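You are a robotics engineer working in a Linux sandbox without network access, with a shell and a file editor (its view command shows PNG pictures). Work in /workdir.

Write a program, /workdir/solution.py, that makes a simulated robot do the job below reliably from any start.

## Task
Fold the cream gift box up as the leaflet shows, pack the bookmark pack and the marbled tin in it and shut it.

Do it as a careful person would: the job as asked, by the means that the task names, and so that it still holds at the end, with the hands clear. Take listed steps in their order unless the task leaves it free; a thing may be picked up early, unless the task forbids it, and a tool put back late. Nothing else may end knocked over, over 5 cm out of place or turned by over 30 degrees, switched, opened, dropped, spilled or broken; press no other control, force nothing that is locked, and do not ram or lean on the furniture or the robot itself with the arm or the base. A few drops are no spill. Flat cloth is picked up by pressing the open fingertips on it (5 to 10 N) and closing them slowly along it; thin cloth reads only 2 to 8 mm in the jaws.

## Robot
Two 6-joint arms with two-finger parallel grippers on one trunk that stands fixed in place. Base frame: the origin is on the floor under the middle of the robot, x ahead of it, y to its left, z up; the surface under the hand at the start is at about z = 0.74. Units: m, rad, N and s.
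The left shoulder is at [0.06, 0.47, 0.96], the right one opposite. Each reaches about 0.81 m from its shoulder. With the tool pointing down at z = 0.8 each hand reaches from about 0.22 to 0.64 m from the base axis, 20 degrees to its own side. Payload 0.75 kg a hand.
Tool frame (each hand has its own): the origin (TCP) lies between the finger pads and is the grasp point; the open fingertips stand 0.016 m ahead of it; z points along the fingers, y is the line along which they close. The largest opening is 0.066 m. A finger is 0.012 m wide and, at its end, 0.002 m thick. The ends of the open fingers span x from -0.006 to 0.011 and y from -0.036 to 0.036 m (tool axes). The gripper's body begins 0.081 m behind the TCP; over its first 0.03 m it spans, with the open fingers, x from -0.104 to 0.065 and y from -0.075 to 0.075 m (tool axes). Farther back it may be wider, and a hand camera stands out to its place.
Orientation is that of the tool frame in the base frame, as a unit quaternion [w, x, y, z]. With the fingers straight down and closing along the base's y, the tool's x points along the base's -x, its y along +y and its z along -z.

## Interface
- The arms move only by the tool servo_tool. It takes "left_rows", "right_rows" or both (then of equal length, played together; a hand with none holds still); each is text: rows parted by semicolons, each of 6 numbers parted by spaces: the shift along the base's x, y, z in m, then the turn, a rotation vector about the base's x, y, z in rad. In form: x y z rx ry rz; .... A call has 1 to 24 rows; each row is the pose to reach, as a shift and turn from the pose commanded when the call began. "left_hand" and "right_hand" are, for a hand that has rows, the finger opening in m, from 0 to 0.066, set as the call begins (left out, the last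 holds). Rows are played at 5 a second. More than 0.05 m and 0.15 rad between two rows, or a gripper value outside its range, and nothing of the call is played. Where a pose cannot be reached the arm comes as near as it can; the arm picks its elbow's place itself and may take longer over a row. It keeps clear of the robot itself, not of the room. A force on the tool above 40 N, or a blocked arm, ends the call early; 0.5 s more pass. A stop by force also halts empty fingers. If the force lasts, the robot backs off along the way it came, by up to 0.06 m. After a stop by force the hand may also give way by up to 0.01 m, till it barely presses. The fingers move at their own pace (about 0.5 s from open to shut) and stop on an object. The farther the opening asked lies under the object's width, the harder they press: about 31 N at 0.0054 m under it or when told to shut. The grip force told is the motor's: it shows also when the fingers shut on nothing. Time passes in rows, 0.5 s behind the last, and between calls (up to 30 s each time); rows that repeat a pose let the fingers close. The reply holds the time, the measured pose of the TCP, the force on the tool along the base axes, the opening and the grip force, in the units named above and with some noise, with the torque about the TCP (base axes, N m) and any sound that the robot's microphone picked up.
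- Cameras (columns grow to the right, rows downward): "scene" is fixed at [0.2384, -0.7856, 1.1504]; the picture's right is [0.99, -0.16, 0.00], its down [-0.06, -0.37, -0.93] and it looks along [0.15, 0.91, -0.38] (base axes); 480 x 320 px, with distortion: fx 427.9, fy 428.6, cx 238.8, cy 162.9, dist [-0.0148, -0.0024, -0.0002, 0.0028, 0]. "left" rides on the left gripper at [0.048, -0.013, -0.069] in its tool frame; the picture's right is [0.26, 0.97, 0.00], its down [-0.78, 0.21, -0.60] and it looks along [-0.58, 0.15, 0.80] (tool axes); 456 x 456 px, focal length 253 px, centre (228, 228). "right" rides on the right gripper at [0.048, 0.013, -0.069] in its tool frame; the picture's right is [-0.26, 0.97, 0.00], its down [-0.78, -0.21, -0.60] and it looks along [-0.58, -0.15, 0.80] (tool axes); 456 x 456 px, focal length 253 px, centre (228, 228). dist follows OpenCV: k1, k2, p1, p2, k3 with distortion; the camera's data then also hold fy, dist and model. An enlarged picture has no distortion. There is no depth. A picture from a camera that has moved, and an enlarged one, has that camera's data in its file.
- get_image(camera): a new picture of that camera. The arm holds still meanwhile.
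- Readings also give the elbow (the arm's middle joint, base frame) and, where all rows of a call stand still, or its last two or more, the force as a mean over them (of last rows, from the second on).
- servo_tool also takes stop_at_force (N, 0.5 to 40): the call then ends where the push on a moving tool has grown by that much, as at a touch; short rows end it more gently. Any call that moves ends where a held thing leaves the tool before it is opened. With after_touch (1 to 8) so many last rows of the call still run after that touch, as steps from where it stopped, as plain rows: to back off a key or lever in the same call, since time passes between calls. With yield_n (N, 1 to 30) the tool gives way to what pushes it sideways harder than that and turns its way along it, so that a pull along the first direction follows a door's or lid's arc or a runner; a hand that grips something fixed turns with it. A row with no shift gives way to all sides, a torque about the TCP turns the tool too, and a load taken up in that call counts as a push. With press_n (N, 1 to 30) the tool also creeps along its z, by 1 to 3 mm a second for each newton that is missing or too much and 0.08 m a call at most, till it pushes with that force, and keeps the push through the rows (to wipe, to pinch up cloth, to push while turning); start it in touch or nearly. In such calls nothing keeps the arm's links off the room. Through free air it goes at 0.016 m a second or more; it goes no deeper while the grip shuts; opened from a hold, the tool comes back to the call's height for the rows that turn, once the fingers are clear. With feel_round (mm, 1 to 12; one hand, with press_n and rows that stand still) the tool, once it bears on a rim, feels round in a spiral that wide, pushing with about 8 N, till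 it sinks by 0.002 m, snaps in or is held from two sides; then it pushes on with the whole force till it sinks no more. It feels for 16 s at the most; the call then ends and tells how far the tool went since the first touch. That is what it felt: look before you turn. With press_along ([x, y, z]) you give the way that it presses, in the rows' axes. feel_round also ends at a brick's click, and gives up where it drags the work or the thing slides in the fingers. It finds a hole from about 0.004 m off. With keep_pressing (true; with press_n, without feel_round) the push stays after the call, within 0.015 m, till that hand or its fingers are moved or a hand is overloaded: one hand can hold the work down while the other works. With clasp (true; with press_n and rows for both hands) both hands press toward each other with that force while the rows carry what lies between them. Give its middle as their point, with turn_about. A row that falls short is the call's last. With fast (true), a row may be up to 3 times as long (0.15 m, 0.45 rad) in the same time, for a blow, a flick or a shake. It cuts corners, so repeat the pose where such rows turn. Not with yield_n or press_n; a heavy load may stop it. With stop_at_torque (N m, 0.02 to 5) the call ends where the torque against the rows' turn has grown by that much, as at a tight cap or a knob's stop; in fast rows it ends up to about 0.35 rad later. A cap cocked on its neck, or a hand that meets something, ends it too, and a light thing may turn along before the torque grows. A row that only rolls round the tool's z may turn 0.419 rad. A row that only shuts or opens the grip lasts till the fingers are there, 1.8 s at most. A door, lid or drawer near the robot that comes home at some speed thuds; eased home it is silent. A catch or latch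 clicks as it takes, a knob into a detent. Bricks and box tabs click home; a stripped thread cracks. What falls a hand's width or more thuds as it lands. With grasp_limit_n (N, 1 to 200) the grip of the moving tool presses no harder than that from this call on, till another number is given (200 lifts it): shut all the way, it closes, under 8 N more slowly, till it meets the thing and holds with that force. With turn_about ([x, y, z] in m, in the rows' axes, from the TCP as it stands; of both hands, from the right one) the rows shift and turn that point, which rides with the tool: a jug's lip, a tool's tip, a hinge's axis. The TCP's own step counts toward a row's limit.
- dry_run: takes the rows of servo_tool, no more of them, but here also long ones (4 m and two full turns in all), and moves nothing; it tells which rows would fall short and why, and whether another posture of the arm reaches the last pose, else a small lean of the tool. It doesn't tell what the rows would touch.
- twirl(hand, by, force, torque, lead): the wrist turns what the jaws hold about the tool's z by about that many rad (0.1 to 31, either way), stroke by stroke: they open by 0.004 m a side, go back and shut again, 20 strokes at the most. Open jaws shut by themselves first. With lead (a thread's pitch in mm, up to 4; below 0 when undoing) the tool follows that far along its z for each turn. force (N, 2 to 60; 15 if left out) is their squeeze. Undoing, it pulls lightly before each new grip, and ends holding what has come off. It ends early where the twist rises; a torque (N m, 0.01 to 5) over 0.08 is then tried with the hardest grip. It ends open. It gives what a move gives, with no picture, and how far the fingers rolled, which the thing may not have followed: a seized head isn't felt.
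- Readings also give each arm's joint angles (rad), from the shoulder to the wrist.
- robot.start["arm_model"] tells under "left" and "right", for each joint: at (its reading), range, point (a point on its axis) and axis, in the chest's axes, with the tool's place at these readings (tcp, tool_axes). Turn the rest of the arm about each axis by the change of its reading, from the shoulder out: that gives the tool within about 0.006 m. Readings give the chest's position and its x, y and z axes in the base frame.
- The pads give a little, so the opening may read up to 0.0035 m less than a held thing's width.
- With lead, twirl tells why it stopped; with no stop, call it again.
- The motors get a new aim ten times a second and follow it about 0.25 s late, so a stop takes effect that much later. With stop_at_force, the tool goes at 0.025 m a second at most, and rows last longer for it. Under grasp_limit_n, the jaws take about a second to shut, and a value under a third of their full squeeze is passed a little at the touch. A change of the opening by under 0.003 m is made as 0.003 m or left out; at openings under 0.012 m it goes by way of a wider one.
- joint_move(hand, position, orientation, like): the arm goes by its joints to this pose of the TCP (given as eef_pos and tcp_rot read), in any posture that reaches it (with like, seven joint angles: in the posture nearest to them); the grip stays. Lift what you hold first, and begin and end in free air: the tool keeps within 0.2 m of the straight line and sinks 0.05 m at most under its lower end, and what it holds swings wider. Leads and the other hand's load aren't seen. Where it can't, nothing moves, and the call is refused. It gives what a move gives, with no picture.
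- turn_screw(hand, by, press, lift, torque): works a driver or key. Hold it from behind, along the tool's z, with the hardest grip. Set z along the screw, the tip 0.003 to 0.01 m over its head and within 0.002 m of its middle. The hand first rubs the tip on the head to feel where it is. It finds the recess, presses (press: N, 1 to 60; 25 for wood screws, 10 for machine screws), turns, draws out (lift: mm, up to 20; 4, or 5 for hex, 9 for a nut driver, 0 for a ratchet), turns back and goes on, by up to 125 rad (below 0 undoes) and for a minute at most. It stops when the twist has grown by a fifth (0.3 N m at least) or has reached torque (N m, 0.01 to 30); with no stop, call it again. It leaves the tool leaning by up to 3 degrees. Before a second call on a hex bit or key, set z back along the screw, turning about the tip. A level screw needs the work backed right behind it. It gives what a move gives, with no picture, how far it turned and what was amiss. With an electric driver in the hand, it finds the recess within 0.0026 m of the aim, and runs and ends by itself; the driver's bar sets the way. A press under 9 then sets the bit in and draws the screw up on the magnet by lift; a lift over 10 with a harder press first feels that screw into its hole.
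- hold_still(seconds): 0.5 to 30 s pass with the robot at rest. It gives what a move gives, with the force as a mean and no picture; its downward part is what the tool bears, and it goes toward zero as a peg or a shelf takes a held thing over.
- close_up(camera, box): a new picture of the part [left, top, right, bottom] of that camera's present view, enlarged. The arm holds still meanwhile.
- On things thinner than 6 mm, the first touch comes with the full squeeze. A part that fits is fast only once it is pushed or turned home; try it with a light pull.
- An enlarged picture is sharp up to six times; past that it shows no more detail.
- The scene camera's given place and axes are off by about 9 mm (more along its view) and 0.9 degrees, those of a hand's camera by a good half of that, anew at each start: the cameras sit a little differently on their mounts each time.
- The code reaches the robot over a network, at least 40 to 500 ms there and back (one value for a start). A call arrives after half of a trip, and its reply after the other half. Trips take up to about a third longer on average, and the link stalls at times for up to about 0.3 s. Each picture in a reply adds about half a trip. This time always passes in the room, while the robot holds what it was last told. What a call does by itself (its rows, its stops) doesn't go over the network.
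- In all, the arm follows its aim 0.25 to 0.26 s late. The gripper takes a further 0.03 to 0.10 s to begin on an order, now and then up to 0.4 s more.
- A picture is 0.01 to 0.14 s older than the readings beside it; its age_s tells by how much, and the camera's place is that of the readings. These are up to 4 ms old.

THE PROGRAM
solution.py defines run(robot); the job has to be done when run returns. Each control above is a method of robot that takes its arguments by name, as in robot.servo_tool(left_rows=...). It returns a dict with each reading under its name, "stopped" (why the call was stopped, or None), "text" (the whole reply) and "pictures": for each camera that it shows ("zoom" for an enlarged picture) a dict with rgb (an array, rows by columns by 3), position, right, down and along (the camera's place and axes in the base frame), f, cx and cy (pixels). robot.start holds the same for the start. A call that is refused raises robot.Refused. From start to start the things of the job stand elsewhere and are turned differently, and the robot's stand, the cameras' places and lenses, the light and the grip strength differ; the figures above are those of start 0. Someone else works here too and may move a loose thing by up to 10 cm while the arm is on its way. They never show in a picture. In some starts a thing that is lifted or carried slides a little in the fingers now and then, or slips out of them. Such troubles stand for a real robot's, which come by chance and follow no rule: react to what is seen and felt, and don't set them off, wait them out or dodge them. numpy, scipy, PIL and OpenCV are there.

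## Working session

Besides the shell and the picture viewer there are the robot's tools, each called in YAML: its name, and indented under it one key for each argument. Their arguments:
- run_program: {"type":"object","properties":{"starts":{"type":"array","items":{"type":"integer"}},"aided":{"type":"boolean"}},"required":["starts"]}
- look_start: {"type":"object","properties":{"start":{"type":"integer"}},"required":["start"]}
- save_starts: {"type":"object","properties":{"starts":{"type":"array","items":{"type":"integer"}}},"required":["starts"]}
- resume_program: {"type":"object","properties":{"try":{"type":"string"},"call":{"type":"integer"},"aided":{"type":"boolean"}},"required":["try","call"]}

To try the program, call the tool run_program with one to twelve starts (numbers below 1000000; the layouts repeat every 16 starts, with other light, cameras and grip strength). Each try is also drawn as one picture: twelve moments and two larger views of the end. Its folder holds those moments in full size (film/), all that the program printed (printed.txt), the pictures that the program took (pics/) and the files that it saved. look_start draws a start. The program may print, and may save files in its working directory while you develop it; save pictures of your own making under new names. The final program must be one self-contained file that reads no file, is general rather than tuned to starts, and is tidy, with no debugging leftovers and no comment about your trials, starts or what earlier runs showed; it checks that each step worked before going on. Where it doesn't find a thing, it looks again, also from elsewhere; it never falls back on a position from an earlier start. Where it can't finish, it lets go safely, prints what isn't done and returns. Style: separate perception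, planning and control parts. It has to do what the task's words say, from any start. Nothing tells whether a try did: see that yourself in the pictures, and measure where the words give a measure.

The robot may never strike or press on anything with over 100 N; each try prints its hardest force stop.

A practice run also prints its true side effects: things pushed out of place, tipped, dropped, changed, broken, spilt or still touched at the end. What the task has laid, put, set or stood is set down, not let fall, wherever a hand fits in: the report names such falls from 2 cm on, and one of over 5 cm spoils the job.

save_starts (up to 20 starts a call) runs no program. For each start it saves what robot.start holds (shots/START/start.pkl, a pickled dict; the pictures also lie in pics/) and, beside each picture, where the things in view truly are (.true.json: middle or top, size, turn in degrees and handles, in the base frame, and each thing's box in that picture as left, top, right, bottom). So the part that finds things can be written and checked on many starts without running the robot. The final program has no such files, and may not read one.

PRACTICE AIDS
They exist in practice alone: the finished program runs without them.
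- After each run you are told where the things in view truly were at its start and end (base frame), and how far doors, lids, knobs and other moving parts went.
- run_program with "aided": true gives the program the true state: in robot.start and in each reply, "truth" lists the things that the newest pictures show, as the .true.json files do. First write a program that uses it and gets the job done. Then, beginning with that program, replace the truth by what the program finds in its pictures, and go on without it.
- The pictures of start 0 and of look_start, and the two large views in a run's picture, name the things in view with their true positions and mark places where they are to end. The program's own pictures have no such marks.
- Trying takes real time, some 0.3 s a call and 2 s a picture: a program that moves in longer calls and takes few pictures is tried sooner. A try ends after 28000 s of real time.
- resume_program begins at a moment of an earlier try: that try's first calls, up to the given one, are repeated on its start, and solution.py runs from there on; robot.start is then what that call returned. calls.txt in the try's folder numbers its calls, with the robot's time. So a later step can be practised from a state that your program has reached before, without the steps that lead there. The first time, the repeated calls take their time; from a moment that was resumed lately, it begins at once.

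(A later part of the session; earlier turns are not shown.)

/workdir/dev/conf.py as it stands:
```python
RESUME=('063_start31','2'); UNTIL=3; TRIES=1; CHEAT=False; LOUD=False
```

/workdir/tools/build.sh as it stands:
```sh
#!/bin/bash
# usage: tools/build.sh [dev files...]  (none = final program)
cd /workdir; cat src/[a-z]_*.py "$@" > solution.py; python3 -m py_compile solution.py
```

```bash
cd /workdir; cat src/e_control.py src/f_watch.py src/g_skills.py
```

```text
# ======================================================================================
# Control
# ======================================================================================

STIFFNESS = np.array([70., 290., 250., 35., 130., 8.])  # of the joints, in N m / rad
ROWS_PER_CALL = 24
FULL_SQUEEZE = 200


def jacobian(hand, joints):
    """How the TCP shifts (in m) and turns with each joint."""
    tcp, _, axes, pivots = arm_frames(hand, joints)
    return np.vstack([np.cross(axes, tcp - pivots).T / 1000, axes.T])


def gravity_torques(hand, joints):
    tcp, turn, axes, pivots = arm_frames(hand, joints)
    centres = np.array([pivots[1:3].mean(0), pivots[2:4].mean(0), tcp - turn @ [10, 0, 115]])
    weights = np.array([7.8, 6.9, 7.4]) * (np.arange(6)[:, None] <= [1, 2, 5])
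    return np.einsum('jk,jkn,jn->j', weights, np.cross(centres - pivots[:, None], -UP) / 1000, axes)


def steps_between(first, second, step, turn_step):
    turn = np.linalg.norm(rotvec(second.turn @ first.turn.T)) / DEG
    return int(np.ceil(max(np.linalg.norm(second.tcp - first.tcp) / step, turn / turn_step, 1)))


def subdivided(starts, ends, step, turn_step):
    """Equally many aims for each hand, from after its start up to its end."""
    count = max(steps_between(starts[hand], ends[hand], step, turn_step) for hand in ends)
    return [{hand: starts[hand].toward(ends[hand], k / count) for hand in ends} for k in range(1, count + 1)]


def swing(hand, start, end, pace):
    """Aims along which all joints turn evenly, by up to `pace` each time, and so stay in their
    ranges. None of them is lower than the straight line."""
    ends = [joints_for(hand, goal.tcp, goal.turn) for goal in (start, end)]
    count = 2 + int(max(np.linalg.norm(end.tip - start.tip) / 200, abs(ends[1] - ends[0]).max(),
                        1.5 * np.linalg.norm(end.turn[:, 2] - start.turn[:, 2])) / pace)
    aims = [aim_of_tool(*tool_pose(hand, joints)) for joints in np.linspace(*ends, count)]
    heights = np.linspace(start.tip[2], end.tip[2], count)
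    return [goal.raised(max(0, height - goal.tip[2])) for goal, height in zip(aims, heights)][1:-1] + [end]


class Arm:
    """An arm with soft joints. They stay behind their command by an offset, by sag, by friction
    and by the load; the arm learns the first three as it moves, and commands that much ahead."""

    def __init__(self, hand, start):
        self.hand = hand
        self.read(start)
        self.eye = HandEye(hand, *tool_pose(hand, self.joints), stated_camera(start['pictures'][hand]))
        self.lag = np.r_[np.zeros(6), 0, -1.5, -3, -10, -20, -2, 2.5, 16, 8, 6, 6, 4] / 1000
        self.covariance = np.diag(np.r_[np.zeros(6), .01, 1.5, 3, 10, 15, 3, 1, 4, 3, 3, 3, 3] / 1000) ** 2
        self.signs, self.trim = np.zeros(6), np.zeros(3)
        self.anchor()

    def read(self, reply):
        turn = Rotation.from_quat(np.roll(reply[self.hand + '_tcp_rot'], -1)).as_matrix()
        self.joints = joints_for(self.hand, 1000 * np.array(reply[self.hand + '_eef_pos']), turn)
        self.opening = 1000 * reply[self.hand + '_width']
        self.is_flipped = reply[self.hand + '_joint angles'][5] < 0

    @property
    def pose(self):
        return aim_of_tool(*self.eye.tool(self.joints)).shifted(self.eye.bias)

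    def balls(self):
        """Centres and radii of balls that fill the hand and the arm."""
        tcp, turn, _, pivots = arm_frames(self.hand, self.joints + self.eye.offsets(self.joints))
        links = np.vstack([np.linspace(pivots[3], pivots[2], 8), np.linspace(pivots[2], pivots[1], 8)])
        return np.vstack([HAND_BALLS[:, :3] @ turn.T + tcp, links]), np.r_[HAND_BALLS[:, 3], np.full(16, 40)]

    def anchor(self):
        """Follows the robot where it drops its command for the measured pose."""
        self.due, self.run, self.goal = self.joints, np.zeros(6), self.pose
        self.command = self._command(self.joints, np.zeros(6), 0)
        self.covariance[:6, :6] += np.diag([.003] * 3 + [.006] * 3) ** 2

    def command_for(self, goal):
        true = joints_for(self.hand, goal.tcp + self.trim - self.eye.bias, goal.turn)
        due = true - self.eye.offsets(true)
        change, self.due = due - self.due, due
        self.run = np.where(change * self.run >= 0, self.run + change, change)
        turned = abs(self.run) > .0015
        turned[1:3] &= goal.force[2] > -3
        self.signs = np.where(turned, np.sign(self.run), self.signs)
        load = jacobian(self.hand, due).T @ np.r_[goal.force, goal.torque] / STIFFNESS
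        return self._command(due, self.signs, load)

    def learn(self, before):
        """Learns from the joints that came, slowly and freely, from `before` to where they are."""
        behind = joints_for(self.hand, self.command.tcp, self.command.turn) - self.joints
        moved = (abs(self.run) > .012) & ((self.joints - before) * self.signs > .008)
        noises = np.array([1.5, 2, 3, 4, 4, 4]) / 1000
        for terms, lag, noise in zip(self._lag_terms(self.joints, self.signs)[moved], behind[moved], noises[moved]):
            gain = self.covariance @ terms / (terms @ self.covariance @ terms + noise ** 2)
            self.lag += gain * (lag - terms @ self.lag)
            self.covariance -= np.outer(gain, terms @ self.covariance)

    def _command(self, joints, signs, load):
        tcp, turn = tool_pose(self.hand, joints + self._lag_terms(joints, signs)[:, 6:] @ self.lag[6:] + load)
        return aim_of_tool(tcp + 1000 * self.lag[:3], turn @ rotation(self.lag[3:6]))

    def _lag_terms(self, joints, signs):
        forward = jacobian(self.hand, joints)
        inverse = forward.T @ np.linalg.inv(forward @ forward.T + 1e-6 * np.eye(6))
        return np.c_[inverse[:, :3], inverse[:, 3:] @ tool_pose(self.hand, joints)[1],
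                     np.diag(gravity_torques(self.hand, joints)), np.diag(signs)]


class Motion:
    """Moves the two arms."""

    def __init__(self, robot):
        self.robot, self.clicks = robot, 0
        self.arms = {hand: Arm(hand, robot.start) for hand in HANDS}

    def call(self, control, **arguments):
        try:
            reply = getattr(self.robot, control)(**arguments)
        except self.robot.Refused as refusal:
            raise Trouble('the robot refused: %s' % refusal)
        if 'left_eef_pos' in reply:
            for arm in self.arms.values():
                arm.read(reply)
        self.clicks += ''.join(re.findall('heard: (.*)', reply['text'])).count('click')
        return reply

    def move(self, paths, openings=None, step=35., turn_step=8.4, hold=0, squeeze=None, lead=None,
             fast=False, carrying=False):
        """Takes hands through their lists of aims, and stays at the last for `hold` rows.
        With `lead`, that part of what a fingertip then misses is added to its next aims."""
        steps, last = [], {hand: self.arms[hand].goal for hand in paths}
        for k in range(max(map(len, paths.values()))):
            following = {hand: path[min(k, len(path) - 1)] for hand, path in paths.items()}
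            steps += subdivided(last, following, step, turn_step)
            last = following
        settings = {hand + '_hand': float(np.clip(opening, 0, WIDE)) / 1000
                    for hand, opening in (openings or {}).items() if opening is not None}
        settings.update({'grasp_limit_n': squeeze} if squeeze else {}, **{'fast': True} if fast else {})
        for hand in paths:
            self.arms[hand].trim *= lead is not None
        steps += [last] * hold
        while steps:
            steps = self._play(steps, settings, carrying)
        for hand in paths:
            arm = self.arms[hand]
            arm.trim = np.clip(arm.trim + (lead or 0) * (last[hand].tip - arm.pose.tip), -12, 12)

    def _play(self, steps, settings, carrying):
        """Plays steps till they end or the robot drops its command, and returns those left over."""
        arms = [self.arms[hand] for hand in steps[0]]
        limits = (148, 25.2) if settings.get('fast') else (49, 8.5)
        rows, owners, last = [], [], {arm.hand: arm.command for arm in arms}
        for k, goals in enumerate(steps):
            commands = {arm.hand: arm.command_for(goals[arm.hand]) for arm in arms}
            rows += subdivided(last, commands, *limits)
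            owners += [k] * (len(rows) - len(owners))
            last = commands
        for arm in arms:
            arm.goal = steps[-1][arm.hand]
        for first in range(0, len(rows), ROWS_PER_CALL):
            chunk = rows[first:first + ROWS_PER_CALL]
            texts = {arm.hand + '_rows': ';'.join(self._row(arm.command, row[arm.hand]) for row in chunk) for arm in arms}
            reply = self.call('servo_tool', **texts, **settings)
            for arm in arms:
                arm.command = chunk[-1][arm.hand]
            if reply['stopped']:
                pressing_hands = {hand: arm.goal for hand, arm in self.arms.items() if arm.goal.force.any()}
                for arm in self.arms.values():
                    arm.anchor()
                if carrying or 'left the tool' not in reply['stopped']:
                    raise Trouble(reply['stopped'])
                row = first + int(re.search(r'row (\d+)|$', reply['stopped']).group(1) or len(chunk)) - 1
                return [{**pressing_hands, **goals} for goals in steps[owners[min(row, len(rows) - 1)]:]]
            short = [arm for arm in arms if arm.hand + ' hand out of reach' in reply['text']]
            for arm in short:
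                arm.anchor()
            done = owners[first + len(chunk) - 1]
            if any(arm.is_flipped or np.linalg.norm(arm.goal.tip - steps[done][arm.hand].tip) > 25 for arm in short):
                raise Trouble('an arm does not reach its aim')
            if short:
                return steps[done + 1:]
        return []

    @staticmethod
    def _row(origin, command):
        numbers = np.r_[(command.tcp - origin.tcp) / 1000, rotvec(command.turn @ origin.turn.T)]
        return ' '.join('%.5f' % number for number in numbers)

    def travel(self, hand, goal, floor, opening, signs=None):
        """Brings a free hand to its aim, keeping above `floor` on the way. It arrives slowly:
        from above, or with the joints turning as `signs` says."""
        arm, end = self.arms[hand], goal.raised(22)
        if signs is not None:
            end = aim_of_tool(*tool_pose(hand, joints_for(hand, goal.tcp, goal.turn) - .035 * signs))
        start, over = (pose.raised(max(0, floor - pose.tip[2])) for pose in (arm.goal, end))
        path = [start] + swing(hand, start, over, .3)
        if end.tip[2] < floor:
            path += [over, end]
        self.move({hand: path}, {hand: opening}, step=75, turn_step=25, squeeze=FULL_SQUEEZE, fast=True)
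        before = arm.joints
        self.move({hand: [goal]}, step=8, turn_step=1.5)
        if np.allclose(arm.goal.tip, goal.tip):
            arm.learn(before)

    def rise(self, hand, height):
        """Takes the load off a hand and lifts it straight up, to `height` above the table."""
        goal = self.arms[hand].goal
        self.move({hand: [goal.raised(6), goal.raised(max(12, TABLE + height - goal.tip[2]))]})

    def back_out(self, hand, floor):
        """Opens a hand, wherever it is, and draws it back along its fingers."""
        goal = self.arms[hand].goal.raised(2)
        if goal.tip[2] < floor:
            self.move({hand: [goal]})
            self.move({hand: [goal, goal, goal.shifted(-45 * goal.turn[:, 2])]}, {hand: WIDE}, step=15, squeeze=FULL_SQUEEZE)
            self.rise(hand, floor - TABLE)

    def unflip(self, hand):
        """Brings a raised arm whose wrist has turned over back to its posture at the start."""
        arm, start = self.arms[hand], self.robot.start
        if arm.is_flipped:
            self.call('joint_move', hand=hand, position=start[hand + '_eef_pos'], orientation=start[hand + '_tcp_rot'],
                      like=start[hand + '_joint angles'])
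            arm.anchor()
# ======================================================================================
# Keeping track of the things
# ======================================================================================

Shot = namedtuple('Shot', 'hand picture joints opening other_arm')
OTHER_HAND = {'left': 'right', 'right': 'left'}

# How far off, and by how much turned, a thing is searched for.
NEAR, MOVED, LOST = (15, 6), (130, 45), (200, 180)
# How far the spot of a thing may be off.
AT_REST, TOUCHED = np.array([3., 3., 1.]), np.array([8., 8., 3.])


class Watch:
    """Takes pictures, and keeps track of where the things are and how far the box is folded."""

    def __init__(self, motion):
        self.motion, self.arms = motion, motion.arms
        self.box, self.items = make_box(), [make_pack(), make_tin()]
        self.known, self.ground = [self.box], None
        self.calibration = Calibration({hand: arm.eye for hand, arm in self.arms.items()})
        pictures = motion.robot.start['pictures']
        self.survey = [self._shot(hand, pictures[hand]) for hand in HANDS]

    def _shot(self, hand, picture):
        arm = self.arms[hand]
        return Shot(hand, picture, arm.eye.joints_of(stated_camera(picture)), arm.opening,
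                    self.arms[OTHER_HAND[hand]].balls())

    def shoot(self, hand):
        return self._shot(hand, self.motion.call('get_image', camera=hand)['pictures'][hand])

    def view(self, shot, thing=None):
        eye = self.arms[shot.hand].eye
        view = View(shot.picture, eye.camera(shot.joints), thing)
        view.hide_fingers(*eye.tool(shot.joints), shot.opening)
        view.hide_balls(*shot.other_arm)
        return view

    def others(self, thing):
        return [other for other in self.known if other is not thing]

    def search_blank(self):
        """Finds the blank roughly, anywhere in the scene or the latest pictures of the survey."""
        picture = self.motion.call('get_image', camera='scene')['pictures']['scene']
        views = [View(picture, stated_camera(picture), self.box)] + [self.view(shot, self.box) for shot in self.survey[-4:]]
        for arm in self.arms.values():
            views[0].hide_balls(*arm.balls())
        self.box.values[:3] = search_spot(self.box, np.r_[440, 100, 0, self.box.values[3:]], views, 270, 180, 18)

    def sight_blank(self, shot):
        """Learns from a picture of the flat blank where the hand truly is. Tells whether it showed."""
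        eye = self.arms[shot.hand].eye
        self.survey.append(shot)
        eye.camera_place = camera_by_fingers([s.picture for s in self.survey if s.hand == shot.hand], eye.mount)
        view = self.view(shot, self.box)
        view.camera = search_camera(self.box, view, 12 if self.calibration.count(shot.hand) < 2 else 6)
        self.box.doubts[:3] = .01
        fit = refine(self.box, self.box.values, view, UNCALIBRATED, (12, 8, 6, 4, 3, 2, 2))
        self.box.doubts[:3] = AT_REST
        if quality(fit) < .6:
            return False
        self.calibration.add(shot.hand, shot.joints, fit)
        self.box.values[:3], eye.bias = self.calibration.spots[-1], np.zeros(3)
        return True

    def search_item(self, item, shots):
        """Finds an item anywhere in some pictures. Tells whether it showed."""
        views, others = [self.view(shot, item) for shot in shots], self.others(item)
        item.level, item.doubts[:] = 0., 100
        item.values[:] = search_spot(item, np.array([440., -60., 0.]), views, 330, 180, 9, others)
        best = max((locate(item, view, 20, 20, others) for view in views), key=quality)
        return self._adopt(item, best)

    def map_table(self):
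        self.ground = TableMap([(self.view(shot), self.known) for shot in self.survey], self.known)

    def look(self, hand, thing, searches=(NEAR,), load=None, guesses=({},)):
        """Fits a thing to a new picture, searching as widely as need be. Tells whether it showed.
        `load` is an item in the hand. Each of the `guesses` gives angles that creases may have."""
        shot = self.shoot(hand)
        view = self.view(shot, thing)
        if load:
            pose = self.arms[hand].pose
            ends = np.outer(np.linspace(-.5, .5, 5), (load.length - load.width) * pose.turn[:, 0])
            view.hide_balls(pose.tcp + ends, np.full(5, .75 * load.width))
        for span, turn_span in searches:
            fits = [locate(thing.supposing(guess, (span, turn_span) != NEAR), view, span,
                           turn_span * (1 if thing.creases else 3), self.others(thing)) for guess in guesses]
            fit = max(fits, key=quality)
            if self._adopt(thing, fit):
                self.arms[hand].eye.settle(shot.joints, fit.camera)
                return True
        return False

    def _adopt(self, thing, fit):
        if quality(fit) < thing.least_quality:
            return False
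        thing.values = fit.values
        thing.doubts = np.maximum(fit.doubts, np.r_[AT_REST, np.where(fit.values[3:] > 3, 2, .5)])
        if thing not in self.known:
            self.known.append(thing)
        return True


# ======================================================================================
# Skills
# ======================================================================================

# Which way each joint turns as a hand arrives at its viewpoints, so that its friction shows.
ARRIVALS = np.array([(1, 1, 1, 1, 1, 1), (-1, -1, -1, -1, -1, -1), (1, -1, 1, -1, 1, -1), (-1, 1, -1, 1, -1, 1)])
HOVER = 70.
CLEARANCE = 75.  # of the fingertips over the table while they carry an item


class Worker:
    """Gets the hands about, looks at things, and slides them over the table."""

    def __init__(self, robot):
        self.motion = Motion(robot)
        self.watch = Watch(self.motion)
        self.arms, self.box = self.motion.arms, self.watch.box

    @property
    def floor(self):
        """The height above which a hand is clear of all the things."""
        return TABLE + max(self.box.corners()[:, 2].max() + 22, 60)

    def travel(self, hand, goal, opening=WIDE):
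        self.motion.travel(hand, goal, self.floor, opening)

    def trace(self, hand, aims, opening=None, thing=None, **settings):
        """Moves a hand through aims that are given in the frame of the box, or of `thing`."""
        thing = thing or self.box
        thing.doubts[:3] = np.maximum(thing.doubts[:3], TOUCHED)
        self.motion.move({hand: [goal.at(thing.spot) for goal in aims]}, {hand: opening}, **settings)

    def park(self, hand):
        if np.linalg.norm(self.arms[hand].goal.tip - parked(hand).tip) > 5:
            self.travel(hand, parked(hand))

    def viewpoints(self, hand, target, distances, count, near=None):
        return viewpoints(hand, target, distances, count, self.floor, self.watch.ground,
                          self.arms[OTHER_HAND[hand]].balls(), near)

    def calibrate(self, hand, count):
        """Looks at the flat blank from several sides. Tells how many of the pictures showed it."""
        self.park(OTHER_HAND[hand])
        sightings = 0
        goals = self.viewpoints(hand, to_world(self.box.spot, BLANK_MIDDLE)[0], (340, 260, 480), count)
        for goal, signs in zip(goals, itertools.cycle(ARRIVALS)):
            self.motion.travel(hand, goal, self.floor + 50, WIDE, signs)
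            sightings += self.watch.sight_blank(self.watch.shoot(hand))
        return sightings

    def scan(self, hand, places=((300, 220), (520, 220))):
        """Pictures of places on the table, to a hand's own side."""
        side, shots = np.sign(SHOULDER[hand][1]), []
        self.park(OTHER_HAND[hand])
        for x, y in places:
            goal, = self.viewpoints(hand, np.array([x, side * y, TABLE]), (380, 450), 1)
            self.travel(hand, goal)
            shots.append(self.watch.shoot(hand))
        return shots

    def inspect(self, hand, thing, target=(0, 0, 0), creases=(), guesses=({},)):
        """Finds a thing from a distance, from as many viewpoints as it takes to see it and to
        make out the angles of `creases`."""
        goals = self.viewpoints(hand, to_world(thing.spot, target)[0], (280, 340, 420), 4, self.arms[hand].goal)
        for k, goal in enumerate(goals):
            self.travel(hand, goal)
            searches = (NEAR, MOVED, LOST) if k and thing.creases else (NEAR, MOVED)
            if self.watch.look(hand, thing, searches, guesses=guesses) and all(map(thing.is_sure_of, creases)):
                return
        raise Trouble('the %s cannot be made out' % thing.name)

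    def approach(self, hand, hover, opening=WIDE, thing=None, creases=()):
        """Brings a hand to an aim over the box, or over `thing`, and looks how that lies."""
        thing = thing or self.box
        goal = hover.at(thing.spot)
        self.travel(hand, goal, opening)
        seen = self.watch.look(hand, thing) and all(map(thing.is_sure_of, creases))
        if not seen:
            self.inspect(hand, thing, hover.tip * [.7, .7, 0], creases)
        if np.linalg.norm(hover.at(thing.spot).tip - goal.tip) > 25:
            raise Trouble('the %s has moved' % thing.name)
        if not seen:
            self.travel(hand, hover.at(thing.spot), opening)

    def hold_down(self, hold, force=12.):
        self.travel(hold.hand, pressing(hold).raised(12).at(self.box.spot), hold.opening)
        self.press_on(hold, force)

    def press_on(self, hold, force=12.):
        self.trace(hold.hand, [pressing(hold).raised(5), pressing(hold), pressing(hold, force / 2), pressing(hold, force)])

    def let_go(self, hand):
        self.motion.rise(hand, self.floor - TABLE)

    def slide(self, thing, next_stroke, has_arrived):
        """Presses on a thing and slides it, stroke by stroke."""
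        for _ in range(9):
            if has_arrived():
                return
            holds, spots = next_stroke()
            if not len(spots):
                raise Trouble('no hand can slide the %s' % thing.name)
            first = holds[0]
            self.park(OTHER_HAND[first.hand])
            self.approach(first.hand, pressing(first).raised(HOVER), thing=thing)
            for hold in holds[1:]:
                self.travel(hold.hand, pressing(hold).raised(HOVER).at(thing.spot))
            self._stroke(thing, holds, spots)
            if not self.watch.look(first.hand, thing):
                self.park(OTHER_HAND[first.hand])
                self.inspect(first.hand, thing)
            for hold in holds[1:]:
                self.park(hold.hand)
        raise Trouble('the %s does not slide' % thing.name)

    def bring(self, name):
        """Slides the box to where the next piece of work can be done. Tells whether it had to."""
        box, ground = self.box, self.watch.ground
        stations = list(STATIONS.values())[list(STATIONS).index(name):]
        if stations[0].suits(box, ground):
            return False
        goal = best_spot(stations[:5], box, ground)
        at_goal = lambda: np.linalg.norm(goal[:2] - box.spot[:2]) < 8 and abs(wrapped(goal[2] - box.spot[2])) <= SLIGHT_TURN
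        if at_goal():
            return False
        self.slide(box, lambda: box_stroke(box, goal, ground, self.watch.others(box)),
                   lambda: at_goal() or stations[0].suits(box, ground, 6))
        return True

    def _stroke(self, thing, holds, spots, force=5.):
        over = lambda spot, stages: {hold.hand: [pressing(hold, press).raised(height).at(spot) for height, press in stages]
                                     for hold in holds}
        self.motion.move(over(thing.spot, [(7, 0), (0, 0), (0, force)]), {hold.hand: hold.opening for hold in holds}, step=25)
        thing.doubts[:3] = TOUCHED
        paths = {hold.hand: dragging(hold, np.vstack([thing.spot, spots]), force) for hold in holds}
        self.motion.move(paths, step=22, turn_step=4, lead=.8)
        self.motion.move({hand: path[-1:] for hand, path in paths.items()}, hold=1, lead=0)
        thing.values[:3] = spots[-1]
        self.motion.move(over(spots[-1], [(0, 0), (12, 0)]))
        self.motion.move(over(spots[-1], [(HOVER + 30, 0)]), {hold.hand: WIDE for hold in holds})
```

```bash
cd /workdir; echo "RESUME=None; UNTIL=13; TRIES=3; CHEAT=False; LOUD=False" > dev/conf.py; tools/build.sh dev/h1.py
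```

```text
(no output)
```

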